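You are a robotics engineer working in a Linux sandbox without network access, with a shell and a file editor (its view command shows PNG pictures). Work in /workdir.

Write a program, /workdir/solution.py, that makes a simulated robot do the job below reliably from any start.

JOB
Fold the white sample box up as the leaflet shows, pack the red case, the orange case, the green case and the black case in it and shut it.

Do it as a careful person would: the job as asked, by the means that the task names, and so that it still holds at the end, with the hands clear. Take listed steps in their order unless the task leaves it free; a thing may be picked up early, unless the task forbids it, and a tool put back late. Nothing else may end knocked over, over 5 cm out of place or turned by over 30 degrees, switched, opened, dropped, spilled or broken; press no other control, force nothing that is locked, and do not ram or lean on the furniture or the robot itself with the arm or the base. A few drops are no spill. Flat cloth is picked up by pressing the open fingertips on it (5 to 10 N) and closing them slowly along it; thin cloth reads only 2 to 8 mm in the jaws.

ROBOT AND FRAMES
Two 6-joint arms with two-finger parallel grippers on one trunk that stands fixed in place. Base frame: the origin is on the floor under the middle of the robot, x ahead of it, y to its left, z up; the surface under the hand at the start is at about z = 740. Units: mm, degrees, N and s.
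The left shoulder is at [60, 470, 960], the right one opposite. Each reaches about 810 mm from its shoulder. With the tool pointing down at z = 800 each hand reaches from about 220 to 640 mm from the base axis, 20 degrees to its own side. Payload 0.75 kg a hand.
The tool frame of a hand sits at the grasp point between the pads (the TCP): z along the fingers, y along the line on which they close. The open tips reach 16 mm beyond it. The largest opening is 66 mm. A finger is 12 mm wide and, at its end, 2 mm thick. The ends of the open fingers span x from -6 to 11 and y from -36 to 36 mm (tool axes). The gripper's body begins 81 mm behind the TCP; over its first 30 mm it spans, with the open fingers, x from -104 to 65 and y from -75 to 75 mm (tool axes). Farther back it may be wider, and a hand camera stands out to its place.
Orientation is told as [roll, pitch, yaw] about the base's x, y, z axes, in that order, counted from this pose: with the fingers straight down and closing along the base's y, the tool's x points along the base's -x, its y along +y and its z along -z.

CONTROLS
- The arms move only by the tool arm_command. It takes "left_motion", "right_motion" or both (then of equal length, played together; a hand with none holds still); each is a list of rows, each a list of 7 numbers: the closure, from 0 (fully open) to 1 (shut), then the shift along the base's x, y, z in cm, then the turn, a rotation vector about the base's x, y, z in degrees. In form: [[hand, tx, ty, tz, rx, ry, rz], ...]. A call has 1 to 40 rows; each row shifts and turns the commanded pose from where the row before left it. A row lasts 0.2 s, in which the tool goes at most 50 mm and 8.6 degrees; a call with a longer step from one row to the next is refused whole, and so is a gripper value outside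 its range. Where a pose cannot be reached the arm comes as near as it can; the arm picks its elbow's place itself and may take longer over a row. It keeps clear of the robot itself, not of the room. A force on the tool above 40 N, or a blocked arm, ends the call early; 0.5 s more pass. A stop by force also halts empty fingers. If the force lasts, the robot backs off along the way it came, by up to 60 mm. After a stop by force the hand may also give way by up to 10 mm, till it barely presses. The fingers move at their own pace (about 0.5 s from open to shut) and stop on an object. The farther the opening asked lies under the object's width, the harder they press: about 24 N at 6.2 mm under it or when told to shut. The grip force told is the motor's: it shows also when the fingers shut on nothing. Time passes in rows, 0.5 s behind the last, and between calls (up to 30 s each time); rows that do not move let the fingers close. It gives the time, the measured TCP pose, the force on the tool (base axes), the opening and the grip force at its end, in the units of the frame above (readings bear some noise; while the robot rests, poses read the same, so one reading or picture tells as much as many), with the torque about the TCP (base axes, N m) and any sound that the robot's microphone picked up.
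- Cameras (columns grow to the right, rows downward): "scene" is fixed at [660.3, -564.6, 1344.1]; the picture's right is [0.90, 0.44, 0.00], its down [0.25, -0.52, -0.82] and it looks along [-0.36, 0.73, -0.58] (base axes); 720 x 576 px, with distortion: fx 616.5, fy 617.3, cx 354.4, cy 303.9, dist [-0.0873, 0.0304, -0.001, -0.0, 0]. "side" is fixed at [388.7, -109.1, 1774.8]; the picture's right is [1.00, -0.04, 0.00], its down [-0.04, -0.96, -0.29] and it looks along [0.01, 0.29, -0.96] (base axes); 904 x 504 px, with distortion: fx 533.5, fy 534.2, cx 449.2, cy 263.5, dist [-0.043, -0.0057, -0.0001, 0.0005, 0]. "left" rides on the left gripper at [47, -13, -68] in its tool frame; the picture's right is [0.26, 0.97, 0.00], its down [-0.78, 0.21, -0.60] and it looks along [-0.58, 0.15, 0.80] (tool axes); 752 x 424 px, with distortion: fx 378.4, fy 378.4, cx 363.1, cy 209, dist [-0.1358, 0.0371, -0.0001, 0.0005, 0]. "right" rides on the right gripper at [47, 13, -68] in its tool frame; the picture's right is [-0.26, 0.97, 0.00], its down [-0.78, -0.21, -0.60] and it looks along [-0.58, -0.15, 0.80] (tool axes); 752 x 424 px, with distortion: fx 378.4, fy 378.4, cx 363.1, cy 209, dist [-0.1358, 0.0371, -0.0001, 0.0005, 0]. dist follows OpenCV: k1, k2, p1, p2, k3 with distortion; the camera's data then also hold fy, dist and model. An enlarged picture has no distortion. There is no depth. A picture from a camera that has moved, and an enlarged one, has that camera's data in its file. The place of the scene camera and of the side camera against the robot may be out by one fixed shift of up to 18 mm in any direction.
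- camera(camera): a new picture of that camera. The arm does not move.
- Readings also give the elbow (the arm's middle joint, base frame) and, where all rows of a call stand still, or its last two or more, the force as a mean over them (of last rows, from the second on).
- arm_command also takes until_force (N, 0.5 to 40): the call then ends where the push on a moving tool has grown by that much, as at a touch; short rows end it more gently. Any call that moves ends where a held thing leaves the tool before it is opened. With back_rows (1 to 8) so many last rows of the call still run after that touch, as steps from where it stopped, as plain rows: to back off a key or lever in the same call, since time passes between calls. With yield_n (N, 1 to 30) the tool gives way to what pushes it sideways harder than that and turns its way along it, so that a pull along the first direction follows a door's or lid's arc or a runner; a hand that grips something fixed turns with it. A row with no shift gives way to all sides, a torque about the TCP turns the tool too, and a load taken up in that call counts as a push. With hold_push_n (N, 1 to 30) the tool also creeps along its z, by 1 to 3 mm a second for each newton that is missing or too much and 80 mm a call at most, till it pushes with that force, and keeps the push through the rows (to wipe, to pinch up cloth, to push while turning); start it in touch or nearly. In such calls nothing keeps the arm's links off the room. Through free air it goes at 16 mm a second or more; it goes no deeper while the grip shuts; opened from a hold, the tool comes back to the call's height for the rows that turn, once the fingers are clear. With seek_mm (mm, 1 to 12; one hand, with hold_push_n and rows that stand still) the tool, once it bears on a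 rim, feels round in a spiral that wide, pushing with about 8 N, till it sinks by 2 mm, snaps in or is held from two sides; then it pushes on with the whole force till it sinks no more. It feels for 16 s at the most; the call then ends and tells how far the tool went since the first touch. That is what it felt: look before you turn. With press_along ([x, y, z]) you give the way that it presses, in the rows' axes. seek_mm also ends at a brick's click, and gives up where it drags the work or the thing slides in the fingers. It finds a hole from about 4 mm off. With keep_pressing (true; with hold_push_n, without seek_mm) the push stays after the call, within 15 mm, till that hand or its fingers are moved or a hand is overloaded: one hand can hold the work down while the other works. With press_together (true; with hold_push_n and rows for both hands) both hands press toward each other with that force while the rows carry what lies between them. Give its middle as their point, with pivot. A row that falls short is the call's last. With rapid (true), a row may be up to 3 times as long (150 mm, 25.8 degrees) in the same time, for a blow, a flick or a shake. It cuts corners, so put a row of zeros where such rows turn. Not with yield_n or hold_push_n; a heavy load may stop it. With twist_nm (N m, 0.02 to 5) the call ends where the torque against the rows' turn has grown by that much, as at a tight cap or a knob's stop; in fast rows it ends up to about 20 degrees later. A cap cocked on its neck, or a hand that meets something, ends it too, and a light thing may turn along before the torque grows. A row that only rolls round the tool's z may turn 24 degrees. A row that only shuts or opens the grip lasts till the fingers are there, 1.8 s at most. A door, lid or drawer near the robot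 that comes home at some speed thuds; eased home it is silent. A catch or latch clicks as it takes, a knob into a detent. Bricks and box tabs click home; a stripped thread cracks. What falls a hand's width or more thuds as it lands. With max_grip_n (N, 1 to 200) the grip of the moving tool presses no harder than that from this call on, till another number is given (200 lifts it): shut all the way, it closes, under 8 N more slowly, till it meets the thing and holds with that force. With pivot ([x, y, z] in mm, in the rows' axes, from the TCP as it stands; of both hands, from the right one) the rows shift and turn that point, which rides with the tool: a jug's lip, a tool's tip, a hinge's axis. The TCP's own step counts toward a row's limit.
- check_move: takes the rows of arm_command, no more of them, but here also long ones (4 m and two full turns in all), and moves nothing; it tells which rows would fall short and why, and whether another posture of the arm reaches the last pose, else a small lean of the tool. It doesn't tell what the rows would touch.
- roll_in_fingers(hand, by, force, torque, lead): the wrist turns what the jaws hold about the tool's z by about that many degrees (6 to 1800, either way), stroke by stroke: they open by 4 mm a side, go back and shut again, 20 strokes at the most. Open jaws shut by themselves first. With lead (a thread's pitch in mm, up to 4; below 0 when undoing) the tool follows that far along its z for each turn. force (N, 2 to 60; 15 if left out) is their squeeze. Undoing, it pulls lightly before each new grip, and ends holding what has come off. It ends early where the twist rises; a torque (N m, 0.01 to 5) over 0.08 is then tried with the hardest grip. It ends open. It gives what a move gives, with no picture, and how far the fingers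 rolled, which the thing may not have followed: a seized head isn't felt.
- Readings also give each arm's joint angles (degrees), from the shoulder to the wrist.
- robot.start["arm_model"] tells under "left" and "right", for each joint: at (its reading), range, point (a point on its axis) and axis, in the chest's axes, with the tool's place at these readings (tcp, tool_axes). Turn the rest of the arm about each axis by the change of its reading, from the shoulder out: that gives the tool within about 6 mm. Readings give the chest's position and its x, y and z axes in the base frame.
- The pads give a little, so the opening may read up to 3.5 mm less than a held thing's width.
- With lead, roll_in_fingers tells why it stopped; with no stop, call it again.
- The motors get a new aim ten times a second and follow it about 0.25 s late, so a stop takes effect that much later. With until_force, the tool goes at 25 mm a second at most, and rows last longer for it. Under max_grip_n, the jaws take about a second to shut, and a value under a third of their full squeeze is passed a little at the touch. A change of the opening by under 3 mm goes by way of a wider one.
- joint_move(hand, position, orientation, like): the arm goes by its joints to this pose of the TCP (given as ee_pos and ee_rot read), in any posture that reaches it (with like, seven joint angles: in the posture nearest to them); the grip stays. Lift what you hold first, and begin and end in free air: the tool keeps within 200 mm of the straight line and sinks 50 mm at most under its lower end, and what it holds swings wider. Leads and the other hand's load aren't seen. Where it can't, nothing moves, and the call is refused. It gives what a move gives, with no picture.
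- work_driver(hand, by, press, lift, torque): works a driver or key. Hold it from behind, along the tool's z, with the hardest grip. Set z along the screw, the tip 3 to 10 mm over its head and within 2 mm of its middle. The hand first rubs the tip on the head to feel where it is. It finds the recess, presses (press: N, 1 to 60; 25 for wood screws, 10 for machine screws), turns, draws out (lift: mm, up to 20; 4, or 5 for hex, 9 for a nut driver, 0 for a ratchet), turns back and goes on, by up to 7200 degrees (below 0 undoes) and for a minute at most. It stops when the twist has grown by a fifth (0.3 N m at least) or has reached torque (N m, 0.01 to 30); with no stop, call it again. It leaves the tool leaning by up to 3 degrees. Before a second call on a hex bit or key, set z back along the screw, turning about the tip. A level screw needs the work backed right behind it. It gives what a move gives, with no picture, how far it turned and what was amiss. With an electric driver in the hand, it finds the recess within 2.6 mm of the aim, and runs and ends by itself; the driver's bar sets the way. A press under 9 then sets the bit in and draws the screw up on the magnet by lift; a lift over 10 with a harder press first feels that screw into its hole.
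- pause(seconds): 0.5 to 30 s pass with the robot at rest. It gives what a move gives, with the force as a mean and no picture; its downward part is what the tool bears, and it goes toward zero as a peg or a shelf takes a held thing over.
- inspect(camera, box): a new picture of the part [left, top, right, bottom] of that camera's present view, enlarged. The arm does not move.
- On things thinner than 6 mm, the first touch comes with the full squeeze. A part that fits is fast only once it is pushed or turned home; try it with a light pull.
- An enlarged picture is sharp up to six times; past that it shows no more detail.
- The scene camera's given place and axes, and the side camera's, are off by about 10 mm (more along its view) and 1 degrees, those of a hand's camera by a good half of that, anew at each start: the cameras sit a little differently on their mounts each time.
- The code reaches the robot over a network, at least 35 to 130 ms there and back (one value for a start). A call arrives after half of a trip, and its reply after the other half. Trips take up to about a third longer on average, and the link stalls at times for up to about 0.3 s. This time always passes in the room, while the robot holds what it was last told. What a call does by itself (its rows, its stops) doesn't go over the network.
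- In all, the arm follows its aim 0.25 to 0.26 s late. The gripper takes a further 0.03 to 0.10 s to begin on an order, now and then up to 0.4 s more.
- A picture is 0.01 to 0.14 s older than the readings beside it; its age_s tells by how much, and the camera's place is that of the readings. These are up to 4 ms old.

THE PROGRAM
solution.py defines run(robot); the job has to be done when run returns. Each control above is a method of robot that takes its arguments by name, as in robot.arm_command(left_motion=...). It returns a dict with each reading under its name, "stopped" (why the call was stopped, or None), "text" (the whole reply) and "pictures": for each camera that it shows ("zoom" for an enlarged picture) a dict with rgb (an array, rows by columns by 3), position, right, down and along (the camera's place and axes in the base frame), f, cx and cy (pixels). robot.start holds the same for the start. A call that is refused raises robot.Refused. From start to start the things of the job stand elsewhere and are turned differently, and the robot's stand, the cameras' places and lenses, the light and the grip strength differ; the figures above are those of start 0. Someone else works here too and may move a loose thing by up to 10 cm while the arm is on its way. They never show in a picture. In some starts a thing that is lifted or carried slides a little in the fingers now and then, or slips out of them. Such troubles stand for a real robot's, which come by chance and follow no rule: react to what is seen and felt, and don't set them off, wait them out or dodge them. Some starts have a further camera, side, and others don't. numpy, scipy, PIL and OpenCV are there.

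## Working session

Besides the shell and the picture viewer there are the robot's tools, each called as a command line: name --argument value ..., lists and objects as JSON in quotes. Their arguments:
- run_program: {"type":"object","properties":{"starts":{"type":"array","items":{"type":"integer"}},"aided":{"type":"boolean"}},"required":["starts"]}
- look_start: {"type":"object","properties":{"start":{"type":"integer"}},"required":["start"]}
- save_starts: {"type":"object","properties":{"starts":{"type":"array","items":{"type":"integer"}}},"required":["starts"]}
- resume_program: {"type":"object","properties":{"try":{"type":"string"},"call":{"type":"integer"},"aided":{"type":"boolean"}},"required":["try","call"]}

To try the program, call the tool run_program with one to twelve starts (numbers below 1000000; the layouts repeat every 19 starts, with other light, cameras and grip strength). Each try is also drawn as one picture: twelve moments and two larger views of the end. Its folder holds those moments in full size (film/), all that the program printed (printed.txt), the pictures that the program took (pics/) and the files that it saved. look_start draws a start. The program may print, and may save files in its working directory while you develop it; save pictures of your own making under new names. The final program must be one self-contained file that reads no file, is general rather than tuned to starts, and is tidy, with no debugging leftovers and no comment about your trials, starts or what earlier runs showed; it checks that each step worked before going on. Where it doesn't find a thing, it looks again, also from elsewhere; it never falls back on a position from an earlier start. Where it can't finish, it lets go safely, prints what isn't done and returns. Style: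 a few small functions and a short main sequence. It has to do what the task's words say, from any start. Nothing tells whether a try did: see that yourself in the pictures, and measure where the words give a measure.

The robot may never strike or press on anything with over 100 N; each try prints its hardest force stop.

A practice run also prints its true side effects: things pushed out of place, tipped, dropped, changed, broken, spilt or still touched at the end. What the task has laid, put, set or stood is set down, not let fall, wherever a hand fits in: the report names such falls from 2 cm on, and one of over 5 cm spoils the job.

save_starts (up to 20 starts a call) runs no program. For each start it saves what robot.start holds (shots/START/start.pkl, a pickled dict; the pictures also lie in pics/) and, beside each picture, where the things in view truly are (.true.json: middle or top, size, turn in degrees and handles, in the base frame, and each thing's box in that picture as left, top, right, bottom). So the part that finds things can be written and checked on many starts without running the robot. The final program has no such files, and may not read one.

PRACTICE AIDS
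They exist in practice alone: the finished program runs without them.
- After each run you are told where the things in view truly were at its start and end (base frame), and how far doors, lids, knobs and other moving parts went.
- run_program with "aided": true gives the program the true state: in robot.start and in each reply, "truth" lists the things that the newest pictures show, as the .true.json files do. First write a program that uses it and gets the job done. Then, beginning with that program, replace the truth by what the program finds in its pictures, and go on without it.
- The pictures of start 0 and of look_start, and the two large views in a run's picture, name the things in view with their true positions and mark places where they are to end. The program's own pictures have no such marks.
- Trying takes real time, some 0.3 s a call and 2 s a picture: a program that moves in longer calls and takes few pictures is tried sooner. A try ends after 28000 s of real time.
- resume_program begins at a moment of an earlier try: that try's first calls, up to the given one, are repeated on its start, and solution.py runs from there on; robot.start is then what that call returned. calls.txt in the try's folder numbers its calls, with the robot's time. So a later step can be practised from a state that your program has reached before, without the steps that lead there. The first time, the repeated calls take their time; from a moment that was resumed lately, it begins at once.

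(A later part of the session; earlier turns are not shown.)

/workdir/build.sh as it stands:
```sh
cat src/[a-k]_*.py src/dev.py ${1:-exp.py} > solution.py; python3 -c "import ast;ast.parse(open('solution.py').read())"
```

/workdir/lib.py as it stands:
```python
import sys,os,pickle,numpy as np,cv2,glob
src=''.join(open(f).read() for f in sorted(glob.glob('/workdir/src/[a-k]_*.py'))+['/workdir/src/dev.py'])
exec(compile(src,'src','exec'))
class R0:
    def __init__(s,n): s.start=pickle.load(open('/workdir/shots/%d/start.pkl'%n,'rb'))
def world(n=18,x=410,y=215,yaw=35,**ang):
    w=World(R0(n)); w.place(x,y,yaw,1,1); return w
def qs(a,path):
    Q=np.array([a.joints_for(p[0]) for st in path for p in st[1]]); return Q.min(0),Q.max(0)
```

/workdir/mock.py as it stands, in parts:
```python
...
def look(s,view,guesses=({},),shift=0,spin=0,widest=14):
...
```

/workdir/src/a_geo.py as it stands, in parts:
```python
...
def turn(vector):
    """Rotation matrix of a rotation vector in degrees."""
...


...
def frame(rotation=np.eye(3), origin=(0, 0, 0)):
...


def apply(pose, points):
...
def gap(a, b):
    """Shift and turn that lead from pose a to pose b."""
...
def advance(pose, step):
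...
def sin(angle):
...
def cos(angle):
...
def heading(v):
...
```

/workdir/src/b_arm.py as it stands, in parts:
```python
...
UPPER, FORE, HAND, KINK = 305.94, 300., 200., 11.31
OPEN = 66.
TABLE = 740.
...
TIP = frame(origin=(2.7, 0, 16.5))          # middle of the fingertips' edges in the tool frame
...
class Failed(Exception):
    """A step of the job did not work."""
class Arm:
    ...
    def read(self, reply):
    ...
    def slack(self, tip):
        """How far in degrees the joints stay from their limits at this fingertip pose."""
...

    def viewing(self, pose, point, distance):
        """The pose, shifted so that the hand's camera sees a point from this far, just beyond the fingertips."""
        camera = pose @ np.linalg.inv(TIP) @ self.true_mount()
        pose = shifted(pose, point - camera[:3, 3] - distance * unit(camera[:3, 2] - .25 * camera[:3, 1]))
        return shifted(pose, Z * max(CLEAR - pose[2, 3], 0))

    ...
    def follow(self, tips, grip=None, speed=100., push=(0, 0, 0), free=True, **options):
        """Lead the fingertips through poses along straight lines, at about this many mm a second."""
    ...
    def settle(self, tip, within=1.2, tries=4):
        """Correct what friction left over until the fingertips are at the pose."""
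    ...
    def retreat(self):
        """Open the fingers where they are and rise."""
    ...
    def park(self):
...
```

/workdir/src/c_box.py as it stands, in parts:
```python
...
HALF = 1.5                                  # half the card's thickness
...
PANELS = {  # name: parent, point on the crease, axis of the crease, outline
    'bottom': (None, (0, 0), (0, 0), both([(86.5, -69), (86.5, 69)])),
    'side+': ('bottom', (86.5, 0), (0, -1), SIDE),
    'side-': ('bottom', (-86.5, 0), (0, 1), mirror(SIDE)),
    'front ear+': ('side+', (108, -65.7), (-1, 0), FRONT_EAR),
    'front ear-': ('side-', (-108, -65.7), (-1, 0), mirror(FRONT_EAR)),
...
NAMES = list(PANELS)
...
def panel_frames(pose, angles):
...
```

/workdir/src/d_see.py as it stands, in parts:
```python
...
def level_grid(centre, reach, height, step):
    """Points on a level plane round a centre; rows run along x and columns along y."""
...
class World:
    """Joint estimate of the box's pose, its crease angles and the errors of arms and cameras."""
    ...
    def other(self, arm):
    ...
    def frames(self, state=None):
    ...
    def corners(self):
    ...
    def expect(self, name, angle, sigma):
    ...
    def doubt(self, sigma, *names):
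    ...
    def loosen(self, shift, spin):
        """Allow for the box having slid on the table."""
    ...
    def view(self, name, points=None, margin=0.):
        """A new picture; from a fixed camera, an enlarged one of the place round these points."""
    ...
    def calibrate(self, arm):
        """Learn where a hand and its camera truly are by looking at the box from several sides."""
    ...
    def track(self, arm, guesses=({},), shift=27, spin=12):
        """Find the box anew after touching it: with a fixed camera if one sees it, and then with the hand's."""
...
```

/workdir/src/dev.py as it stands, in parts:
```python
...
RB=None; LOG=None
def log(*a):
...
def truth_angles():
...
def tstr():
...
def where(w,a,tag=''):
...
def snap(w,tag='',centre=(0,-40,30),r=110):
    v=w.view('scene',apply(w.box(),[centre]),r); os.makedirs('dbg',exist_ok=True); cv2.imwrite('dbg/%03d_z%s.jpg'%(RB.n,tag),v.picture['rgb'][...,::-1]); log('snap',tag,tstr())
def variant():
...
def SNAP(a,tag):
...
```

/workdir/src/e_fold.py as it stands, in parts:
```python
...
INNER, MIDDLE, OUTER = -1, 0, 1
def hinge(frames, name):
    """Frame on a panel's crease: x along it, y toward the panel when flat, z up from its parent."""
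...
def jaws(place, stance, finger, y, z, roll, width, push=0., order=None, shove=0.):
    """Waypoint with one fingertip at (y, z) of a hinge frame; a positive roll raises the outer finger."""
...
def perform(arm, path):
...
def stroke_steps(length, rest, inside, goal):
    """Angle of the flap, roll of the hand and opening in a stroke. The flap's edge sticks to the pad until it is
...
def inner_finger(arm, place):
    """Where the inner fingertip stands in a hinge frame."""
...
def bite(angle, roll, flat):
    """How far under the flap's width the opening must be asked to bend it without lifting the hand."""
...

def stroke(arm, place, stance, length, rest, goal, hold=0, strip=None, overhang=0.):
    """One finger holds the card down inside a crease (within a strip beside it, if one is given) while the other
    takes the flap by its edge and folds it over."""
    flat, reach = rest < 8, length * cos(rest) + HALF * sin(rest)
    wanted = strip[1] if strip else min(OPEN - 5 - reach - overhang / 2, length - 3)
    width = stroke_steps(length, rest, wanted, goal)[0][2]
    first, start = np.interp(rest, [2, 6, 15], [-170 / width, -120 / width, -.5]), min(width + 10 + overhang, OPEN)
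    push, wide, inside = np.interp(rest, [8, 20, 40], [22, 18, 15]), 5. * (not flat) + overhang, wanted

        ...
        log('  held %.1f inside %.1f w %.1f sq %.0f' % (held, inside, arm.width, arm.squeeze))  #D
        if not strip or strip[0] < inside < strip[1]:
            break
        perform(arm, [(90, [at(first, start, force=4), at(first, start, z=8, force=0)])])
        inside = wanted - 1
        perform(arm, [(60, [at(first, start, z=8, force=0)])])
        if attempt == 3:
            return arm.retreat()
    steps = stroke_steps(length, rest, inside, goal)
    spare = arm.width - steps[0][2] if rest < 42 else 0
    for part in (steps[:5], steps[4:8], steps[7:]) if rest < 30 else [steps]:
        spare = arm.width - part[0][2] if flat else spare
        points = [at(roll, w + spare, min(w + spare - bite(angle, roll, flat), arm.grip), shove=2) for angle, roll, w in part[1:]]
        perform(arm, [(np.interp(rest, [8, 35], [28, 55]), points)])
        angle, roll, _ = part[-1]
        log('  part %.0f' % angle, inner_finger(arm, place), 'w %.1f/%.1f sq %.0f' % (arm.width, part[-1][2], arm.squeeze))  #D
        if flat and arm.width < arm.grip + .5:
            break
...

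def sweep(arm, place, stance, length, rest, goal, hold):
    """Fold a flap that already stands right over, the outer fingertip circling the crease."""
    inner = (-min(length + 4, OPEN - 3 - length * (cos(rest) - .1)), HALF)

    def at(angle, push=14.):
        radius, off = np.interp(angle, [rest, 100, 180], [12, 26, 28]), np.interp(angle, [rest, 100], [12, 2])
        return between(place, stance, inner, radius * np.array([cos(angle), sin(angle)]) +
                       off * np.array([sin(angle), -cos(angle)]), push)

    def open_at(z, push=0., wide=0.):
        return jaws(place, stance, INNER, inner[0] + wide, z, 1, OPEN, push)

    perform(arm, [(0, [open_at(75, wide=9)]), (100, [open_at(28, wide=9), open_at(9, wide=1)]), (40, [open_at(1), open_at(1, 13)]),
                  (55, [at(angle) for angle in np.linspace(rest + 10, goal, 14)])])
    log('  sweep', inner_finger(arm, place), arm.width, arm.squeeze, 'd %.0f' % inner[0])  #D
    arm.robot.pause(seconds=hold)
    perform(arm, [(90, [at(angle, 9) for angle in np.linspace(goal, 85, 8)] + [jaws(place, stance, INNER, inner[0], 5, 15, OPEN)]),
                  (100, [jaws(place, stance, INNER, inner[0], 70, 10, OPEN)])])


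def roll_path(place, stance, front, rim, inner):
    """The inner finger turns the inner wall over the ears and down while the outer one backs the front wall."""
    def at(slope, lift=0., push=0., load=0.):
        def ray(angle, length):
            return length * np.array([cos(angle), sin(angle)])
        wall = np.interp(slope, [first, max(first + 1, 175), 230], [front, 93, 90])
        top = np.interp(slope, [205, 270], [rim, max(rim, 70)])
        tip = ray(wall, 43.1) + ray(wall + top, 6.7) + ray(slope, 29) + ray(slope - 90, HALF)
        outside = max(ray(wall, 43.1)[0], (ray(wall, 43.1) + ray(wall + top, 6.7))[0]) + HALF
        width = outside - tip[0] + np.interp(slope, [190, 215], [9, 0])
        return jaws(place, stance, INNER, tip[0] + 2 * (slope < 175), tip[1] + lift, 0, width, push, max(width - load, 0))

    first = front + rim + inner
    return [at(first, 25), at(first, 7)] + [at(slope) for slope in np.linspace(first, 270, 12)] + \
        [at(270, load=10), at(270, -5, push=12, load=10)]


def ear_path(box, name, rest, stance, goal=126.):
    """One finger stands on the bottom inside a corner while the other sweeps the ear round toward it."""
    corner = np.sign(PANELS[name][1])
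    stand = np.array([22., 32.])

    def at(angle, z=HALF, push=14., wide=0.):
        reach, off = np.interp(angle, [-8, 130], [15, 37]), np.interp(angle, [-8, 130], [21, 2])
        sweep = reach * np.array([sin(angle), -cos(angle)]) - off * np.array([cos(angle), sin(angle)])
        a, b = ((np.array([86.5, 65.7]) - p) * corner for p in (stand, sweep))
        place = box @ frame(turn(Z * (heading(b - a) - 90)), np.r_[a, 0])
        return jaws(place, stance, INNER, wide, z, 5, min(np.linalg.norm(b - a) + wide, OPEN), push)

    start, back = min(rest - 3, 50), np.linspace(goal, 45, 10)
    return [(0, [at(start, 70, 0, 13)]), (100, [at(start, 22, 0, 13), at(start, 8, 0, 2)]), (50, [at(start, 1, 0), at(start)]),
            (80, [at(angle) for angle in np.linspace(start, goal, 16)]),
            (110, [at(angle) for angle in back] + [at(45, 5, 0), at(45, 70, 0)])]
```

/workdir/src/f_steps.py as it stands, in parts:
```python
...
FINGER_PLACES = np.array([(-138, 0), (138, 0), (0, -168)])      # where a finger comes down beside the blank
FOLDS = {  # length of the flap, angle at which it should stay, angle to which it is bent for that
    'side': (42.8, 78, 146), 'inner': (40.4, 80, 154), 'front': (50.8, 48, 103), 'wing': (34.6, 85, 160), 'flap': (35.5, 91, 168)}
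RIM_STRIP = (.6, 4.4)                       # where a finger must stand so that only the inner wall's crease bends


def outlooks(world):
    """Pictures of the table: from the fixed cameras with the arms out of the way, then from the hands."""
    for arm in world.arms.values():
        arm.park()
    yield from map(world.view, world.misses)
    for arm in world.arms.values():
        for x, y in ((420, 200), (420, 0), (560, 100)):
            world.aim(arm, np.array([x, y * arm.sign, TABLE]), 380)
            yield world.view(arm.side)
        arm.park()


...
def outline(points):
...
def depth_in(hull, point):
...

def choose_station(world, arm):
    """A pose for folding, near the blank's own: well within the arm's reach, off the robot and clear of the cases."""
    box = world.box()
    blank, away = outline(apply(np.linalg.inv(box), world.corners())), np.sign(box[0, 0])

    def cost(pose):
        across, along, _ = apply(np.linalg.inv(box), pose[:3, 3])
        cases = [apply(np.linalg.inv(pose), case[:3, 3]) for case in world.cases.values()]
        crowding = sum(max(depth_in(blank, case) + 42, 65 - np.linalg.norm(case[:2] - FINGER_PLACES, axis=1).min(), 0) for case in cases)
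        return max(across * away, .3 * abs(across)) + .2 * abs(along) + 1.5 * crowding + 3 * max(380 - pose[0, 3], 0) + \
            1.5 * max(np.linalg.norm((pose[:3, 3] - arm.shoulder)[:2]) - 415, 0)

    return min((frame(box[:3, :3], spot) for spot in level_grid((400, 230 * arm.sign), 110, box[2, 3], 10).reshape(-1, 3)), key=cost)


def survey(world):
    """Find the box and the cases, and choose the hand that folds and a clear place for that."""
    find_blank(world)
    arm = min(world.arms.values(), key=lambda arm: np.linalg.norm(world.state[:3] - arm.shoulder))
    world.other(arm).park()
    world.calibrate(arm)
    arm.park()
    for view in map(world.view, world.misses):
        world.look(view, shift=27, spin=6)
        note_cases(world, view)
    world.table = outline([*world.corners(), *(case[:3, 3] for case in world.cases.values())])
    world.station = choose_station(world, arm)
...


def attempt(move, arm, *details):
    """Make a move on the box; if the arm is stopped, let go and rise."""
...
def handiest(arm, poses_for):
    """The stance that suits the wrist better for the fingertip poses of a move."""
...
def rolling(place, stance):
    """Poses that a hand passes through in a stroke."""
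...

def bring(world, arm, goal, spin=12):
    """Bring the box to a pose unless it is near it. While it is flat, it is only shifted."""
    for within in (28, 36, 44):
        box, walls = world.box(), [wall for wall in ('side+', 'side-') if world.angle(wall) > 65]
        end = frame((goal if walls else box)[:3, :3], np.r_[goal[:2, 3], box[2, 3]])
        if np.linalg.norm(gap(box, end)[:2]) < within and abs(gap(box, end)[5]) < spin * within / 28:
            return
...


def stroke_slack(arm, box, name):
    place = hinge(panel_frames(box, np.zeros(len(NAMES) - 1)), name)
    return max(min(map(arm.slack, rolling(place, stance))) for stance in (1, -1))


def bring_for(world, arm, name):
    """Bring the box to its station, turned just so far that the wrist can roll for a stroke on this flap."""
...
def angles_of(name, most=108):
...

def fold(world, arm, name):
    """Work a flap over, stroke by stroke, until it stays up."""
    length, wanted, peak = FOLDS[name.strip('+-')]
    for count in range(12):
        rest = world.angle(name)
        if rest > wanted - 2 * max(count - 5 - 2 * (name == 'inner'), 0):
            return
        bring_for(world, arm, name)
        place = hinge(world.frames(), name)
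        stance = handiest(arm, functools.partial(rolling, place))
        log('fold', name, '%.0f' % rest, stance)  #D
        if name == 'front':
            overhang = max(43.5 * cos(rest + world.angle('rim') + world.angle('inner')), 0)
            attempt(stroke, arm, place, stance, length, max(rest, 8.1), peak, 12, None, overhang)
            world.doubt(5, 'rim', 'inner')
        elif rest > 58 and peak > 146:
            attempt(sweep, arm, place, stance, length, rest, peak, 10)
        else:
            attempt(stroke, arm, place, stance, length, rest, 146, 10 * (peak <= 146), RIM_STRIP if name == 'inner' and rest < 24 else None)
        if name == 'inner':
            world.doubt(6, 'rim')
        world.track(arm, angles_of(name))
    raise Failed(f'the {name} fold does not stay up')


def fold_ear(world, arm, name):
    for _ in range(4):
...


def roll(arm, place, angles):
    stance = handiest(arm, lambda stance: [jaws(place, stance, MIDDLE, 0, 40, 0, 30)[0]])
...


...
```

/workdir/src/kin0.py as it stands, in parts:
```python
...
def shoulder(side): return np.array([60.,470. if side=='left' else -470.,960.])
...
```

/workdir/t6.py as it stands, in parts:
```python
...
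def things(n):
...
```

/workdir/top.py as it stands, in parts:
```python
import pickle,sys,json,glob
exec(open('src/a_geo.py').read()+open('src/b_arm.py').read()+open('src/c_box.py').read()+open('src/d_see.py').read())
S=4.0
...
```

View /workdir/v/m.png

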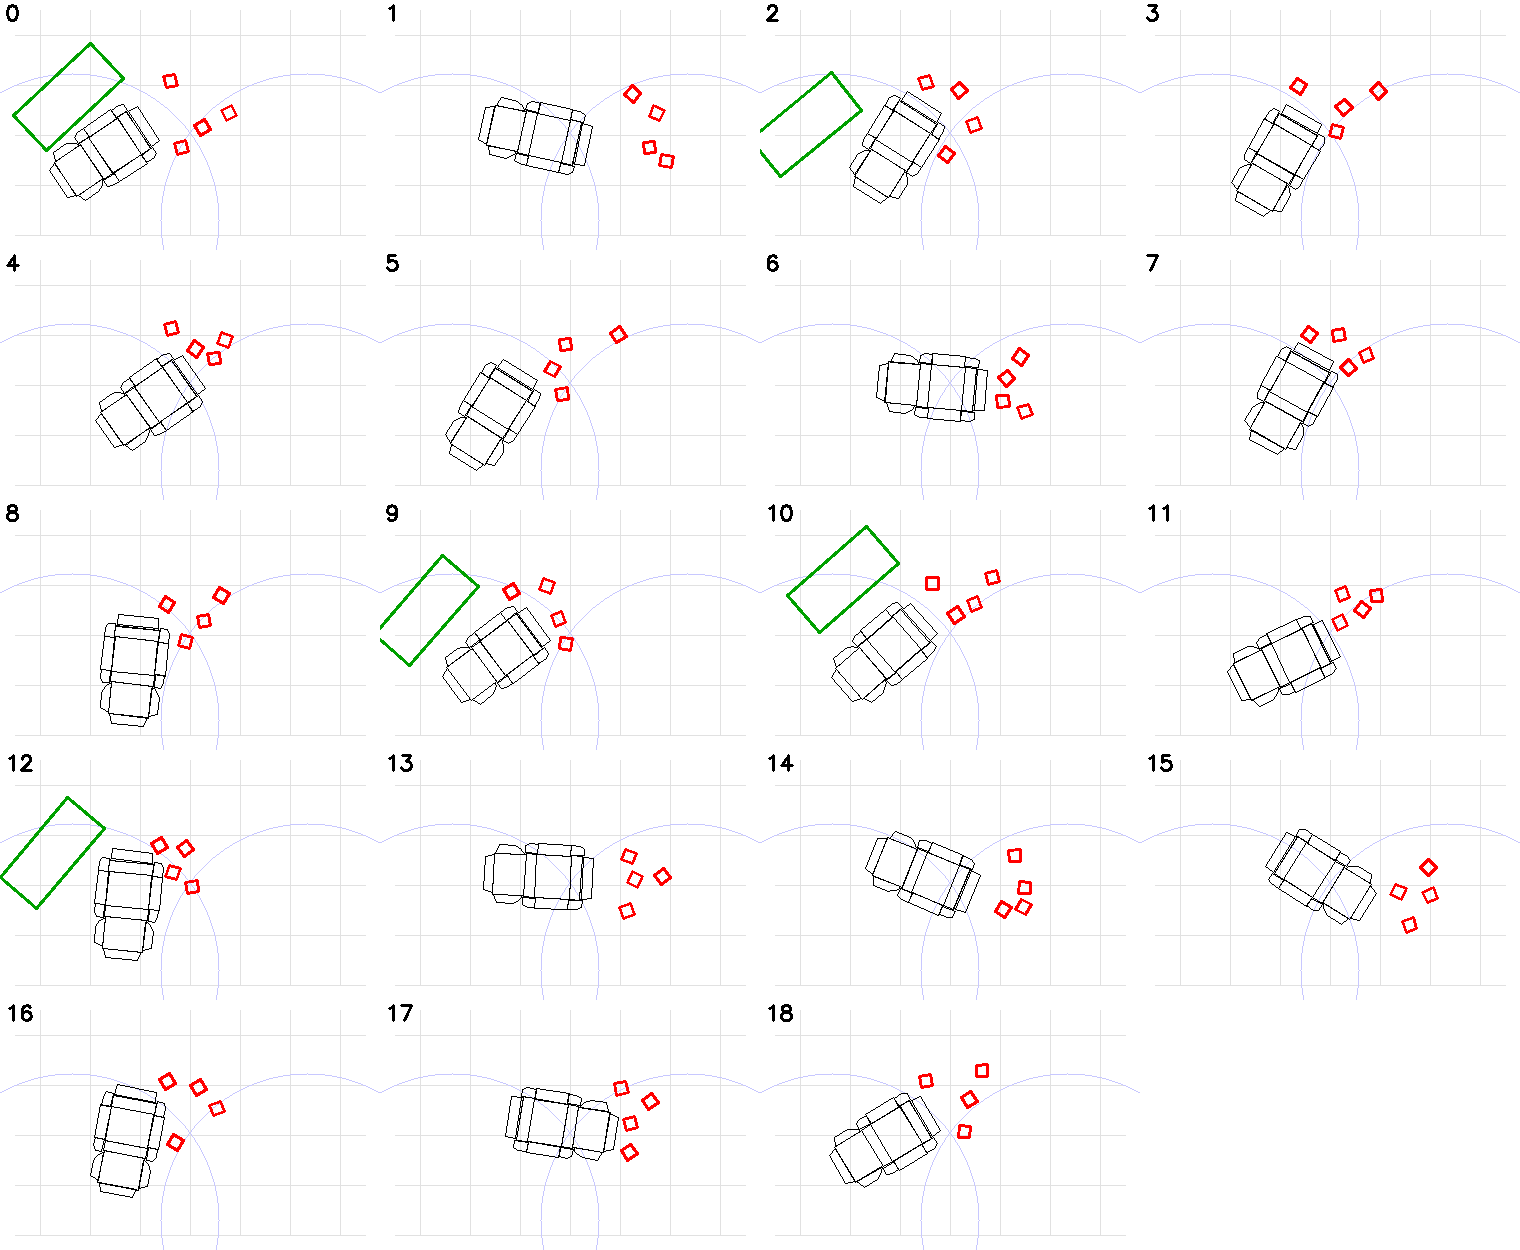

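```bash
cd /workdir; rm -rf src_bak3; cp -r src src_bak3; cat mock.py | head -70; python3 - <<'E'
import re
p='src/e_fold.py'; s=open(p).read()
a=s.index('def stroke(arm'); b=s.index('def sweep(arm')
s=s[:a]+'''def stroke(arm, place, stance, length, rest, goal, hold):
    """One finger holds the card down inside a crease while the other takes the flap by its edge and folds it over."""
    def at(roll, width, order=None, z=HALF, force=None, out=0., shove=0.):
        return jaws(place, stance, INNER, out - inside, z, roll, width, push if force is None else force, order, shove)

    flat, push = rest < 8, np.interp(rest, [8, 20, 40], [21, 18, 15])
    inside = min(OPEN - 5 - length * cos(rest) - HALF * sin(rest), length - 3)
    width = stroke_steps(length, rest, inside, goal)[0][2]
    first, start = np.interp(rest, [2, 6, 15], [-170 / width, -120 / width, -.5]), min(width + 10, OPEN)
    perform(arm, [(0, [at(first, OPEN, z=65, force=0, out=5 * (not flat))]),
                  (100, [at(first, OPEN, z=28, force=0, out=5 * (not flat)), at(first, start, z=9, force=0)])])
    arm.settle(at(first, start, z=9)[0], 3., 1)
    perform(arm, [(50, [at(first, start, z=1, force=0), at(first, start, force=15)])])
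    log('  land', inner_finger(arm, place), 'in %.1f' % inside, arm.force.round())  #D
    place = place @ frame(origin=Z * np.clip(inner_finger(arm, place)[2] - HALF, -3, 3))
    if rest < 42:
        under = bite(rest, 0, flat)
        for _ in range(4):
            order = (arm.width if arm.squeeze > 2 else min(width + 1.5 * (not flat), arm.grip + under - 3.5)) - under
            perform(arm, [(90, [at(first, order + under, order)])])
            if arm.squeeze > 2 * under:
                break
        inside -= np.clip(width - arm.width + .5, -3, 6)
        place = place @ frame(origin=Y * (inner_finger(arm, place)[1] + inside))
        log('  held inside %.1f w %.1f sq %.0f' % (inside, arm.width, arm.squeeze))  #D
'''+s[s.index('    steps = stroke_steps(length, rest, inside, goal)\n    spare'):b]+s[b:]
a=s.index('def roll_path('); b=s.index('def ear_path(')
s=s[:a]+'''def ray(angle, length):
    return length * np.array([cos(angle), sin(angle)])


def leaning(waypoint, lean):
    """The waypoint with the hand leaning along the crease, on its fingertips' corners."""
    return waypoint[0] @ frame(turn(Y * lean), -Z * 5 * abs(sin(lean))), *waypoint[1:]


def roll_path(place, stance, lean, front, rim, inner):
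    """The inner finger raises the front wall by the inner wall, leads that over the ears and turns it down, while the
    outer finger comes down behind the front wall and backs it."""
    def at(slope, off=0., lift=0., load=0., push=0.):
        wall = min(slope - rim - inner, 91)
        top = np.clip(slope - wall - inner, rim, 92)
        tip = ray(wall, 43.1) + ray(wall + top, 6.7) + ray(slope, 31) + ray(slope - 90, HALF) + ray(max(slope - 90, -20), off)
        roll, depth = np.interp(slope, [60, 90, 150, 180, 268], [-30, -35, -35, -25, 0]), tip @ ray(wall + 90, 1) + HALF
        height = (tip + ray(roll, depth / sin(wall - roll))) @ ray(wall, 1)
        width = (depth + np.interp(height, [33, 41], [-1, 9]) + off) / sin(wall - roll) * np.interp(wall, [25, 45], [0, 1])
        width = np.clip(width, 3, OPEN)
        return leaning(jaws(place, stance, INNER, tip[0], tip[1] + lift, roll, width, push, max(width - load, 0)), lean)

    first = front + rim + inner
    return [at(first, 20, 60), at(first, 20), at(first, 8)] + [at(slope) for slope in np.arange(270, first, -10)[::-1]] + \\
        [at(270, load=10), at(270, lift=-4, load=10, push=14)]


def pin_pose(place, stance, z=HALF, push=0.):
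    """Waypoint of the hand that holds the bottom down, leaning back over the lid."""
    return jaws(place, stance, INNER, -102, z, 42, 12, push)


'''+s[b:]
open(p,'w').write(s)

p='src/f_steps.py'; s=open(p).read()
a=s.index('FOLDS = {'); b=s.index('def outlooks')
s=s[:a]+'''FOLDS = {  # length of the flap, angle at which it should stay, angle to which it is bent for that
    'side': (42.8, 78, 146), 'rim': (47.1, 28, 146), 'wing': (34.6, 85, 160), 'flap': (35.5, 91, 168)}


'''+s[b:]
a=s.index('def choose_station'); b=s.index('def survey')
s=s[:a]+'''def crowding(world, shape, pose, fingers):
    """How far the cases would be in the way of the box, or of fingers beside it, if it stood at this pose."""
    cases = [apply(np.linalg.inv(pose), case[:3, 3]) for case in world.cases.values()]
    return sum(max(depth_in(shape, case) + 42, 65 - np.linalg.norm(case[:2] - fingers, axis=1).min(), 0) for case in cases)


def footprint(world):
    return outline(apply(np.linalg.inv(world.box()), world.corners()))


def choose_station(world, arm):
    """A pose for folding, near the blank's own: well within the arm's reach, off the robot and clear of the cases."""
    def cost(pose):
        across, along, _ = apply(np.linalg.inv(box), pose[:3, 3])
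        return max(across * np.sign(box[0, 0]), .3 * abs(across)) + .2 * abs(along) + 3 * max(380 - pose[0, 3], 0) + \\
            1.5 * crowding(world, shape, pose, FINGER_PLACES) + 1.5 * max(np.linalg.norm((pose[:3, 3] - arm.shoulder)[:2]) - 415, 0)

    box, shape = world.box(), footprint(world)
    return min((frame(box[:3, :3], spot) for spot in level_grid((400, 230 * arm.sign), 110, box[2, 3], 10).reshape(-1, 3)), key=cost)


'''+s[b:]
s=s.replace('''def bring(world, arm, goal, spin=12):''','''def bring(world, arm, goal, spin=12, near=28):''').replace('for within in (28, 36, 44):','for slack in (1, 1.3, 1.6):').replace("< within and abs(gap(box, end)[5]) < spin * within / 28:","< near * slack and abs(gap(box, end)[5]) < spin * slack:")
s=s.replace('''    place = hinge(panel_frames(box, np.zeros(len(NAMES) - 1)), name)
    return max(min(map(arm.slack, rolling(place, stance))) for stance in (1, -1))''','''    return max(min(map(arm.slack, rolling(flat_hinge(box, name), stance))) for stance in (1, -1))''')
s=s.replace('def stroke_slack(','''def flat_hinge(box, name):
    return hinge(panel_frames(box, np.zeros(len(NAMES) - 1)), name)


def stroke_slack(''')
a=s.index('def fold(world'); b=s.index('def fold_ear')
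s=s[:a]+'''def fold(world, arm, name):
    """Work a flap over, stroke by stroke, until it stays up."""
    length, wanted, peak = FOLDS[name.strip('+-')]
    wanted = RIMSET(name, wanted)  #D
    for count in range(12):
        rest = world.angle(name) + .86 * world.angle('inner') * (name == 'rim')
        if rest > wanted - 2 * max(count - 5, 0):
            return
        bring_for(world, arm, name)
        place = hinge(world.frames(), name)
        stance = handiest(arm, functools.partial(rolling, place))
        log('fold', name, '%.0f' % rest, stance)  #D
        if rest > 58 and peak > 146:
            attempt(sweep, arm, place, stance, length, rest, peak, 10)
        else:
            attempt(stroke, arm, place, stance, length, rest, 146, 10 * (name[:4] == 'side'))
        world.doubt(6, *(child for child in NAMES if PANELS[child][0] == name and 'ear' in child))
        world.track(arm, angles_of(name))
    raise Failed(f'the {name} fold does not stay up')


'''+s[b:]
a=s.index('def roll(arm')
s=s[:a]+'''def roll_ways(arm, box, angles, most):
    """The stances and leans in which an arm can roll the front wall in, the most upright first."""
    for lean, stance in sorted(itertools.product(range(-most, most + 1, 5), (1, -1)), key=lambda way: (abs(way[0]), way[0])):
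        poses = [point[0] for point in roll_path(flat_hinge(box, 'front'), stance, lean, *angles)]
        if all(arm.slack(pose) > 4 and arm.stretch(pose) < 590 for pose in poses[::-3] + poses[:2]):
            yield stance, lean


def roll_station(world, arm, helper):
    """A pose near the box's own, clear of the cases, at which one hand reaches the front wall and the other the bottom."""
    def cost(pose):
        move = gap(box, pose)
        return .15 * np.linalg.norm(move[:2]) + .4 * abs(move[5]) + 3 * max(340 - pose[0, 3], 0) + \\
            sum(crowding(world, shape, advance(box, move * share), FINGER_PLACES[2:]) for share in (.5, 1))

    box, shape = world.box(), footprint(world)
    poses = [frame(turn(Z * (90 + turned * arm.sign)), spot) for turned in range(50, 101, 10)
             for spot in level_grid((380, 140 * np.sign(box[1, 3])), 100, box[2, 3], 20).reshape(-1, 3)]
    for pose in sorted(poses, key=cost):
        if helper.stretch(pin_pose(flat_hinge(pose, 'front'), 1)[0]) < 560 and \\
                np.linalg.norm(apply(pose, -69 * Y)[:2] - arm.shoulder[:2]) < 665 and any(roll_ways(arm, pose, (0, 40, 0), 20)):
            return pose
    raise Failed('there is no place where both hands reach the box')


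def pin(arm, place):
    """Hold the box's bottom down."""
    stance = handiest(arm, lambda stance: [pin_pose(place, stance)[0]])
    perform(arm, [(0, [pin_pose(place, stance, 70)]), (100, [pin_pose(place, stance, 10)]),
                  (50, [pin_pose(place, stance, 1), pin_pose(place, stance, push=17)])])
    return True


def roll(arm, world):
    def path():
        return roll_path(hinge(world.frames(), 'front'), *way, *angles)

    angles = [world.angle(name) for name in ('front', 'rim', 'inner')]
    way = next(roll_ways(arm, world.box(), angles, 40), None)
    log('roll', way, angles)  #D
    if way is None:
        raise Failed('the front wall is out of reach')
    perform(arm, [(0, path()[:1])])
    world.loosen(3, 1.5)
    world.look(world.view(arm.side), widest=20)
    points = path()
    perform(arm, [(100, points[1:2])])
    arm.settle(points[1][0], 1.5, 2)
    ROLL(arm, points[2:], way)  #D
    arm.follow([arm.tip], 40, free=False)
    arm.retreat()
    SNAP(arm, 'r')  #D


def calibrate_both(world):
    for arm in world.arms.values():
        if arm not in world.calibrated:
            world.other(arm).park()
            world.calibrate(arm)


def lock_front(world, folder):
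    """Raise the front wall and roll the inner wall down over the ears until its tabs hold."""
    sprung = [{'front': front, 'rim': rim, 'inner': inner}
              for rim, inner in ((40, 0), (55, 20), (55, 50), (90, 0)) for front in range(0, 80, 3)]
    arm = world.arms['right' if cos(world.state[5]) > 0 else 'left']
    helper = world.other(arm)
    world.station = roll_station(world, arm, helper)
    log('station', world.station[:2, 3], heading(world.station[:, 0]))  #D
    for _ in range(4):
        world.other(folder).park()
        bring(world, folder, world.station, 8, 16)
        calibrate_both(world)
        arm.park()
        if attempt(pin, helper, hinge(world.frames(), 'front')):
            where(world, helper, 'pin')  #D
            attempt(roll, arm, world)
            helper.retreat()
        helper.park()
        for name, angle in (('side+', 86), ('side-', 86), ('front ear+', 84), ('front ear-', 84)):
            world.expect(name, angle, 7)
        world.track(arm, sprung + [{'front': 90, 'rim': 90, 'inner': 90}])
        if world.angle('front') > 82 and world.angle('rim') + world.angle('inner') > 160:
            return
    raise Failed('the front wall does not lock')


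def fold_tray(world, arm):
    for name in sorted(('side+', 'side-'), key=lambda name: -min(stroke_slack(arm, world.station, name), 5)):
        fold(world, arm, name)
    for name in ('front ear+', 'back ear+', 'back ear-', 'front ear-'):
        fold_ear(world, arm, name)
    fold(world, arm, 'rim')
    lock_front(world, arm)
'''
open(p,'w').write(s)

p='src/b_arm.py'; s=open(p).read()
s=s.replace('''    def viewing(self''','''    def stretch(self, tip):
        """Distance from the shoulder to the wrist at this fingertip pose."""
        return np.linalg.norm(apply(tip, -Z * (HAND + TIP[2, 3])) - self.shoulder)

    def viewing(self''')
open(p,'w').write(s)
E
```

```text
"""Kinematic dry run of solution.py, to catch Python errors: python3 mock.py START"""
import sys,os,pickle,copy,numpy as np,cv2
n=int(sys.argv[1]); S=pickle.load(open('/workdir/shots/%d/start.pkl'%n,'rb')); os.makedirs('/tmp/mock%d'%n,exist_ok=True); os.chdir('/tmp/mock%d'%n)
G={}; exec(compile(open('/workdir/solution.py').read(),'solution.py','exec'),G)
import json
class M:
    class Refused(Exception): pass
    def __init__(s):
        s.start=copy.copy(S); s.st={k:v for k,v in S.items() if k!='pictures'}; s.t=0; s.T={}
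        s.truth=json.load(open('/workdir/shots/%d/pics/000_scene.true.json'%n))['things']; s.start['truth']=s.truth
        if len(sys.argv)>2:
            d=pickle.load(open('/workdir/runs/'+sys.argv[2],'rb'))
            for k in('left','right'): s.set(k,d['arms'][k]['aim'])
            s.start.update(s.st)
        for k in('left','right'):
            r,p,y=s.st[k+'_ee_rot']; t=G['turn']; s.T[k]=G['frame'](t(G['Z']*y)@t(G['Y']*p)@t(G['X']*r)@G['DOWN'],s.st[k+'_ee_pos'])
    def set(s,k,T):
        from scipy.spatial.transform import Rotation as R
        s.T[k]=T; s.st[k+'_ee_pos']=list(T[:3,3]); s.st[k+'_ee_rot']=list(R.from_matrix(T[:3,:3]@G['DOWN'].T).as_euler('xyz',degrees=True))
    def rep(s,**k): return dict(s.st,clock=s.t,stopped=None,text='chest axes\n',pictures={},truth=s.truth)|k
    def arm_command(s,**kw):
        for k in('left','right'):
            rows=kw.get(k+'_motion')
            if rows:
                assert 1<=len(rows)<=40; T=s.T[k]
                for r in rows:
                    assert 0<=r[0]<=1 and np.linalg.norm(r[1:4])<=5 and np.linalg.norm(r[4:])<=8.6 and np.isfinite(r).all(),r
                    T=G['advance'](T,np.r_[np.array(r[1:4])*10,r[4:]])
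                s.set(k,T); s.st[k+'_gripper_width']=min(66*(1-rows[-1][0])+3,66); s.st[k+'_gripper_force']=10.; m=len(rows)
        s.t+=.2*m+.6; return s.rep()
    def pause(s,seconds): s.t+=seconds; return s.rep()
    def camera(s,camera): return s.rep(pictures={camera:S['pictures'].get(camera,S['pictures']['scene'])})
    def inspect(s,camera,box): return s.rep(pictures={'zoom':S['pictures']['scene']})
W=G['World']; look0=W.look; cases0=G['cases_in']; cnt={}
def look(s,view,guesses=({},),shift=0,spin=0,widest=14):
    if shift>200: return look0(s,view,guesses,shift,spin,widest)
    g=guesses[0]
    if len(g)==3: g=guesses[-1]; [s.expect(k,90,1) for k in ('side+','side-','front ear+','front ear-')]
    elif g: k=list(g)[0]; a=s.angle(k); g={k:69 if 'ear' in k else min([x for x in (25,37,67,86,95) if x>a]+[95]) if k!='front' else a+25}
    for a,b in g.items(): s.expect(a,b,2)
    return True
W.look=look; W.track=G['_track']; TR={}
def cases(w,view,centre=None,reach=560,top=0):
    if not TR: TR.update(cases0(w,G['View']('scene',S['pictures']['scene']))|cases0(w,G['View']('side',S['pictures']['side'])))
    return dict(TR)
G['cases_in']=cases; put0=G['put']; take0=G['take']; CUR=[]
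def take(arm,w,c,hold): CUR[:]=c,hold; return take0(arm,w,c,hold)
def put(arm,pose): TR[CUR[0]]=pose@np.linalg.inv(CUR[1]); return put0(arm,pose)
G['take'],G['put']=take,put; G['holding']=lambda a:True; G['RIM_STRIP']=None; G['snap']=lambda *a:0; G['DEBUG']=lambda *a:0
G['run'](M()); L=open('log.txt').read().split('\n'); import re; print('\n'.join(l[:300] for l in L if re.search(os.environ.get('G','ERR|FAIL|END|carry'),l)))
```

```bash
cd /workdir; sed -i 's/for turned in range(50, 101, 10)/for turned in range(50, 121, 10)/' src/f_steps.py; cat >> src/dev.py <<'E'
def RIMSET(name,wanted): return 60 if name=='rim' and variant()%4==2 else wanted
def ROLL(arm,points,way):
    n=len(points); cuts=sorted({c for c in (n-22,n-18,n-15,n-13,n-11,n-9,n-7,n-5,n-3,n-2,n-1,n) if c>0}); i=0
    for j in cuts:
        perform(arm,[(45 if j<n-12 else 30,points[i:j])]); i=j; heard='click' in arm.reply['text']
        SNAP(arm,'p%d'%(270-10*(n-2-j)))
    place=hinge(W.frames(),'front')
    def pinched(roll,z,push,order=0): return leaning(jaws(place,way[0],MIDDLE,-3.3,z,roll,9,push,order),way[1])
    for k,pts in enumerate(([pinched(10,9,14)],[pinched(-8,9,20)],[pinched(4,8,20)])):
        if heard or truth_angles().get('rim',0)>80: break
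        perform(arm,[(30,pts)]); heard='click' in arm.reply['text']; SNAP(arm,'px%d'%k)
E
cat > t7.py <<'E'
from t6 import *
import time
P=roll_path(np.eye(4),1,0,0,40,0)
for T,w,f in P:
    d=T[:3,1]*np.sign(T[1,1]); print(np.round((T[:3,3]-d*w/2)[1:]),np.round((T[:3,3]+d*w/2)[1:]),'w%.0f roll%.0f'%(w,heading(d[1:])),end=' | ')
print()
ims=[]
for n in range(19):
    w=World(R0(n)); th=things(n); b=[t for t in th if t['name']=='white sample box'][0]; w.place(*b['centre'][:2],b['yaw'])
    w.cases={i:frame(turn(Z*t['yaw']),np.r_[t['centre'][:2],TABLE]) for i,t in enumerate(th) if t['name']=='case'}
    L=w.arms['left']; s1=choose_station(w,L); w.place(*s1[:2,3],b['yaw'])
    for k in NAMES[1:]: w.expect(k,80 if 'side' in k else 66 if 'ear' in k else 40*(k=='rim'),1)
    arm=w.arms['right' if cos(w.state[5])>0 else 'left']; t=time.time(); s2=roll_station(w,arm,w.other(arm)); t=time.time()-t
    H=w.other(arm); pl=flat_hinge(s2,'front'); st=handiest(H,lambda s:[pin_pose(pl,s)[0]]); pp=pin_pose(pl,st)[0]
    print(n,s1[:2,3],b['yaw'],'->',s2[:2,3],'%.0f'%heading(s2[:,0]),'crowd %.0f'%crowding(w,footprint(w),s2,FINGER_PLACES[2:]),next(roll_ways(arm,s2,(0,40,0),40)),'pin slack %.0f'%H.slack(pp),'body',apply(pp,-Z*130),'camx',pp[:2,0],'%.1fs'%t)
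E
python3 t7.py
```

```text
[92. 76.] [94. 75.] w3 roll-30 | [92. 16.] [94. 15.] w3 roll-30 | [80. 20.] [83. 19.] w3 roll-30 | [68. 35.] [70. 34.] w3 roll-30 | [61. 47.] [63. 45.] w3 roll-30 | [52. 56.] [60. 51.] w10 roll-32 | [41. 65.] [63. 50.] w26 roll-33 | [29. 71.] [57. 51.] w34 roll-35 | [16. 75.] [44. 55.] w34 roll-35 | [ 3. 76.] [32. 56.] w35 roll-35 | [-10.  76.] [20. 55.] w37 roll-35 | [-23.  73.] [10. 49.] w41 roll-35 | [-29.  68.] [10. 42.] w47 roll-35 | [-33.  63.] [ 8. 35.] w50 roll-35 | [-36.  57.] [ 2. 34.] w44 roll-32 | [-38.  51.] [-0. 31.] w43 roll-28 | [-38.  45.] [ 0. 27.] w42 roll-25 | [-38.  39.] [ 0. 23.] w41 roll-22 | [-37.  34.] [ 0. 20.] w39 roll-19 | [-35.  29.] [ 0. 18.] w37 roll-16 | [-32.  24.] [ 0. 16.] w33 roll-14 | [-29.  20.] [ 0. 14.] w29 roll-11 | [-24.  17.] [ 0. 13.] w25 roll-8 | [-19.  14.] [ 0. 12.] w20 roll-5 | [-14.  12.] [ 0. 12.] w15 roll-2 | [-9. 12.] [ 0. 12.] w9 roll0 | [-4. 12.] [-4. 12.] w0 roll0 | [-4.  8.] [-4.  8.] w0 roll0 | 
0 [380. 260.] 34.0 -> [360. 120.] 40 crowd 88 (-1, -20) pin slack -10 body [285.7 208.5 843.6] camx [-0.8 -0.6] 31.4s
1 [380. 210.] -12.0 -> [340. 120.] -10 crowd 0 (1, 20) pin slack 31 body [360.1 233.8 843.6] camx [-1.   0.2] 22.2s
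2 [380. 200.] 58.0 -> [400. 100.] 30 crowd 28 (-1, -20) pin slack 12 body [342.2 200.1 843.6] camx [-0.9 -0.5] 9.4s
3 [380. 200.] 60.0 -> [340. 120.] 40 crowd 31 (-1, -15) pin slack -8 body [265.7 208.5 843.6] camx [0.8 0.6] 19.8s
4 [380. 200.] 35.0 -> [340. 140.] 30 crowd 0 (-1, -20) pin slack 13 body [282.2 240.1 843.6] camx [-0.9 -0.5] 4.9s
5 [380. 270.] 58.0 -> [340. 140.] 30 crowd 139 (-1, -20) pin slack 13 body [282.2 240.1 843.6] camx [-0.9 -0.5] 35.2s
6 [390. 220.] -5.0 -> [340. 120.] 0 crowd 0 (-1, -10) pin slack 27 body [340.  235.5 843.6] camx [-1.  0.] 27.4s
7 [380. 200.] 61.0 -> [360. 120.] 40 crowd 0 (-1, -20) pin slack -10 body [285.7 208.5 843.6] camx [-0.8 -0.6] 3.7s
8 [380. 240.] 84.0 -> [340. 140.] 20 crowd 63 (-1, -20) pin slack 22 body [300.5 248.6 843.6] camx [-0.9 -0.3] 16.6s
9 [380. 240.] 37.0 -> [320. 140.] 10 crowd 64 (-1, -15) pin slack 24 body [299.9 253.8 843.6] camx [-1.  -0.2] 30.6s
10 [380. 210.] 41.0 -> [340. 140.] 20 crowd 0 (-1, -20) pin slack 22 body [300.5 248.6 843.6] camx [-0.9 -0.3] 4.7s
11 [380. 200.] 26.0 -> [340. 140.] 20 crowd 8 (-1, -20) pin slack 22 body [300.5 248.6 843.6] camx [-0.9 -0.3] 17.2s
12 [380. 250.] 84.0 -> [340. 120.] 10 crowd 90 (-1, -10) pin slack 22 body [319.9 233.8 843.6] camx [-1.  -0.2] 26.7s
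13 [390. 220.] -3.0 -> [340. 120.] 0 crowd 0 (-1, -10) pin slack 27 body [340.  235.5 843.6] camx [-1.  0.] 21.4s
14 [380. 210.] -22.0 -> [360. 100.] -20 crowd 0 (-1, -15) pin slack 26 body [399.5 208.6 843.6] camx [-0.9  0.3] 25.1s
15 [380. 210.] 148.0 -> [380. 180.] 150 crowd 0 (1, 0) pin slack 5 body [322.2  79.9 843.6] camx [ 0.9 -0.5] 0.6s
16 [410. 260.] 79.0 -> [400. 100.] 40 crowd 92 (-1, -20) pin slack -3 body [325.7 188.5 843.6] camx [-0.8 -0.6] 23.6s
17 [390. 220.] 171.0 -> [360. 180.] 170 crowd 0 (1, 0) pin slack 6 body [339.9  66.2 843.6] camx [-1.   0.2] 0.7s
18 [390. 220.] 31.0 -> [340. 140.] 30 crowd 11 (-1, -20) pin slack 13 body [282.2 240.1 843.6] camx [-0.9 -0.5] 10.7s
```

```bash
cd /workdir; python3 - <<'E'
p='src/e_fold.py'; s=open(p).read()
s=s.replace('''    """The waypoint with the hand leaning along the crease, on its fingertips' corners."""
    return waypoint[0] @ frame(turn(Y * lean), -Z * 5 * abs(sin(lean))), *waypoint[1:]''','''    """The waypoint with the hand leaning along the crease, and moved a little that way."""
    return waypoint[0] @ frame(turn(Y * lean), (-.8 * lean, 0, -5 * abs(sin(lean)))), *waypoint[1:]''')
open(p,'w').write(s)
p='src/f_steps.py'; s=open(p).read()
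a=s.index('def roll_ways'); b=s.index('def pin(arm')
s=s[:a]+'''@functools.cache
def roll_poses(stance, lean):
    """Some poses that a hand passes through as it rolls the front wall in, in the box's frame."""
    poses = [point[0] for point in roll_path(flat_hinge(np.eye(4), 'front'), stance, lean, 0, 40, 0)]
    return poses[::-3] + poses[:2]


def roll_way(arm, box, most):
    """The most upright lean, and a stance, in which an arm can roll the front wall in."""
    for lean, stance in itertools.product(sorted(range(-most, most + 1, 5), key=abs), (1, -1)):
        if all(arm.stretch(box @ pose) < 590 and arm.slack(box @ pose) > 4 for pose in roll_poses(stance, lean)):
            return stance, lean


def roll_station(world, arm, helper):
    """A pose near the box's own, clear of the cases, at which one hand reaches the front wall and the other the bottom."""
    def cost(pose):
        move = gap(box, pose)
        return .15 * np.linalg.norm(move[:2]) + .4 * abs(move[5]) + 2 * max(340 - pose[0, 3], 0) + \\
            sum(crowding(world, shape, advance(box, move * share), FINGER_PLACES[2:]) for share in (.5, 1))

    box, shape = world.box(), footprint(world)
    poses = [frame(turn(Z * (90 + turned * arm.sign)), spot) for turned in range(60, 121, 10)
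             for spot in level_grid((380, 140 * np.sign(box[1, 3])), 100, box[2, 3], 20).reshape(-1, 3)]
    for pose in sorted(poses, key=cost):
        pins = [pin_pose(flat_hinge(pose, 'front'), stance)[0] for stance in (1, -1)]
        if helper.stretch(pins[0]) < 560 and max(map(helper.slack, pins)) > 4 and roll_way(arm, pose, 30):
            return pose
    raise Failed('there is no place where both hands reach the box')


'''+s[b:]
s=s.replace("way = next(roll_ways(arm, world.box(), angles, 40), None)","way = roll_way(arm, world.box(), 45)")
open(p,'w').write(s)
E
sed -i 's/next(roll_ways(arm,s2,(0,40,0),40))/roll_way(arm,s2,45)/; /^P=roll_path/,/^print()/d' t7.py; python3 t7.py
```

```text
0 [380. 260.] 34.0 -> [400. 160.] 30 crowd 27 (-1, -30) pin slack 18 body [342.2 260.1 843.6] camx [-0.9 -0.5] 1.0s
1 [380. 210.] -12.0 -> [360. 120.] -10 crowd 0 (1, 25) pin slack 30 body [380.1 233.8 843.6] camx [-1.   0.2] 0.9s
2 [380. 200.] 58.0 -> [400. 160.] 30 crowd 0 (-1, -30) pin slack 18 body [342.2 260.1 843.6] camx [-0.9 -0.5] 0.7s
3 [380. 200.] 60.0 -> [360. 180.] 30 crowd 0 (-1, -30) pin slack 23 body [302.2 280.1 843.6] camx [-0.9 -0.5] 0.6s
4 [380. 200.] 35.0 -> [360. 180.] 30 crowd 0 (-1, -30) pin slack 23 body [302.2 280.1 843.6] camx [-0.9 -0.5] 0.5s
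5 [380. 270.] 58.0 -> [340. 180.] 30 crowd 83 (-1, -30) pin slack 19 body [282.2 280.1 843.6] camx [-0.9 -0.5] 0.9s
6 [390. 220.] -5.0 -> [360. 140.] 0 crowd 0 (1, 30) pin slack 29 body [360.  255.5 843.6] camx [-1.  0.] 1.6s
7 [380. 200.] 61.0 -> [360. 180.] 30 crowd 0 (-1, -30) pin slack 23 body [302.2 280.1 843.6] camx [-0.9 -0.5] 0.7s
8 [380. 240.] 84.0 -> [340. 180.] 30 crowd 35 (-1, -30) pin slack 19 body [282.2 280.1 843.6] camx [-0.9 -0.5] 1.4s
9 [380. 240.] 37.0 -> [340. 180.] 30 crowd 59 (-1, -30) pin slack 19 body [282.2 280.1 843.6] camx [-0.9 -0.5] 1.8s
10 [380. 210.] 41.0 -> [360. 180.] 30 crowd 0 (-1, -30) pin slack 23 body [302.2 280.1 843.6] camx [-0.9 -0.5] 0.5s
11 [380. 200.] 26.0 -> [360. 180.] 30 crowd 0 (-1, -30) pin slack 23 body [302.2 280.1 843.6] camx [-0.9 -0.5] 0.4s
12 [380. 250.] 84.0 -> [340. 180.] 30 crowd 50 (-1, -30) pin slack 19 body [282.2 280.1 843.6] camx [-0.9 -0.5] 0.7s
13 [390. 220.] -3.0 -> [360. 140.] 0 crowd 0 (1, 30) pin slack 29 body [360.  255.5 843.6] camx [-1.  0.] 1.5s
14 [380. 210.] -22.0 -> [360. 100.] -20 crowd 0 (-1, -15) pin slack 26 body [399.5 208.6 843.6] camx [-0.9  0.3] 1.9s
15 [380. 210.] 148.0 -> [380. 180.] 150 crowd 0 (1, 0) pin slack 5 body [322.2  79.9 843.6] camx [ 0.9 -0.5] 0.7s
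16 [410. 260.] 79.0 -> [400. 160.] 30 crowd 58 (-1, -30) pin slack 18 body [342.2 260.1 843.6] camx [-0.9 -0.5] 1.4s
17 [390. 220.] 171.0 -> [360. 180.] 170 crowd 0 (1, 0) pin slack 6 body [339.9  66.2 843.6] camx [-1.   0.2] 0.4s
18 [390. 220.] 31.0 -> [360. 180.] 30 crowd 0 (-1, -30) pin slack 23 body [302.2 280.1 843.6] camx [-0.9 -0.5] 0.7s
```

```bash
cd /workdir; python3 - <<'E'
p='src/e_fold.py'; s=open(p).read()
s=s.replace("ray(max(slope - 90, -20), off)\n","ray(max(slope - 90, -40), off)\n")
s=s.replace("jaws(place, stance, INNER, tip[0], tip[1] + lift, roll,","jaws(place, stance, INNER, tip[0], max(tip[1], 9) + lift, roll,")
s=s.replace("[at(first, 20, 60), at(first, 20), at(first, 8)]","[at(first, 24, 60), at(first, 24), at(first, 10)]")
open(p,'w').write(s)
p='src/f_steps.py'; s=open(p).read()
s=s.replace("""        calibrate_both(world)
        arm.park()""","""        RESET(world, folder)  #D
        calibrate_both(world)
        arm.park()""")
open(p,'w').write(s)
p='src/dev.py'; s=open(p).read()
s=s.replace("""v.picture['rgb'][...,::-1]); log('snap',tag,tstr())""","""v.picture['rgb'][...,::-1]); T=list(RB.truth or [])
    if 'side' in w.misses:
        v=w.view('side',apply(w.box(),[centre]),r); cv2.imwrite('dbg/%03d_y%s.jpg'%(RB.n,tag),v.picture['rgb'][...,::-1]); RB.truth=T+list(RB.truth or [])
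    log('snap',tag,tstr())""")
s+='''def RESET(w,arm):
    if variant()%4==1 and w.angle('front')<20:
        for wall in ('side+','side-'):
            attempt(slide,arm,w.box(),w.box(),[wall]); w.expect(wall,83,3); w.track(arm)
'''
open(p,'w').write(s)
E
sh build.sh; for n in 10 15; do G='ERR|FAIL|END|bring|roll|station' python3 mock.py $n & done; wait; nproc
```

```text
[14 18s] station [380. 210.] {'red': array([ 224.4, -345.1]), 'orange': array([ 358.7, -301.1]), 'green': array([ 455., -424.]), 'black': array([ 344.5, -429.3])}
[14 18s] bring [-78.2 144.1   0.    0.    0.    0. ]
[62 115s] bring [ 0.  0.  0.  0.  0. 16.]
[160 313s] station [380. 180.] 160.0
[160 313s] bring [  0.  -30.    0.    0.    0.   -3.5]
[182 347s] roll (1, 0) [np.float64(0.0), np.float64(37.0), np.float64(0.0)]
[210 387s] ERR   File "solution.py", line 1431, in pack_case     arm, hold, target = plan_carry(world, packer, colour, slot)                         ~~~~~~~~~~^^^^^^^^^^^^^^^^^^^^^^^^^^^^^   File "solution.py", line 1355, in plan_carry     raise Failed(f'no hand can take the {colour} case') Failed: 
[16 35s] station [380. 230.] {'red': array([493.3, -28.6]), 'orange': array([ 538.2, -103.8]), 'green': array([ 643.8, -177.1]), 'black': array([621. ,  64.5])}
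[142 300s] station [360. 180.] 29.999999999999996
[142 300s] bring [-25.3 -44.6   0.    0.    0.  -10.5]
[165 337s] roll (-1, -30) [np.float64(0.0), np.float64(37.0), np.float64(0.0)]
[324 537s] bring [ 130. -140.    0.    0.    0.  -10.]
[483 846s] END
2
```

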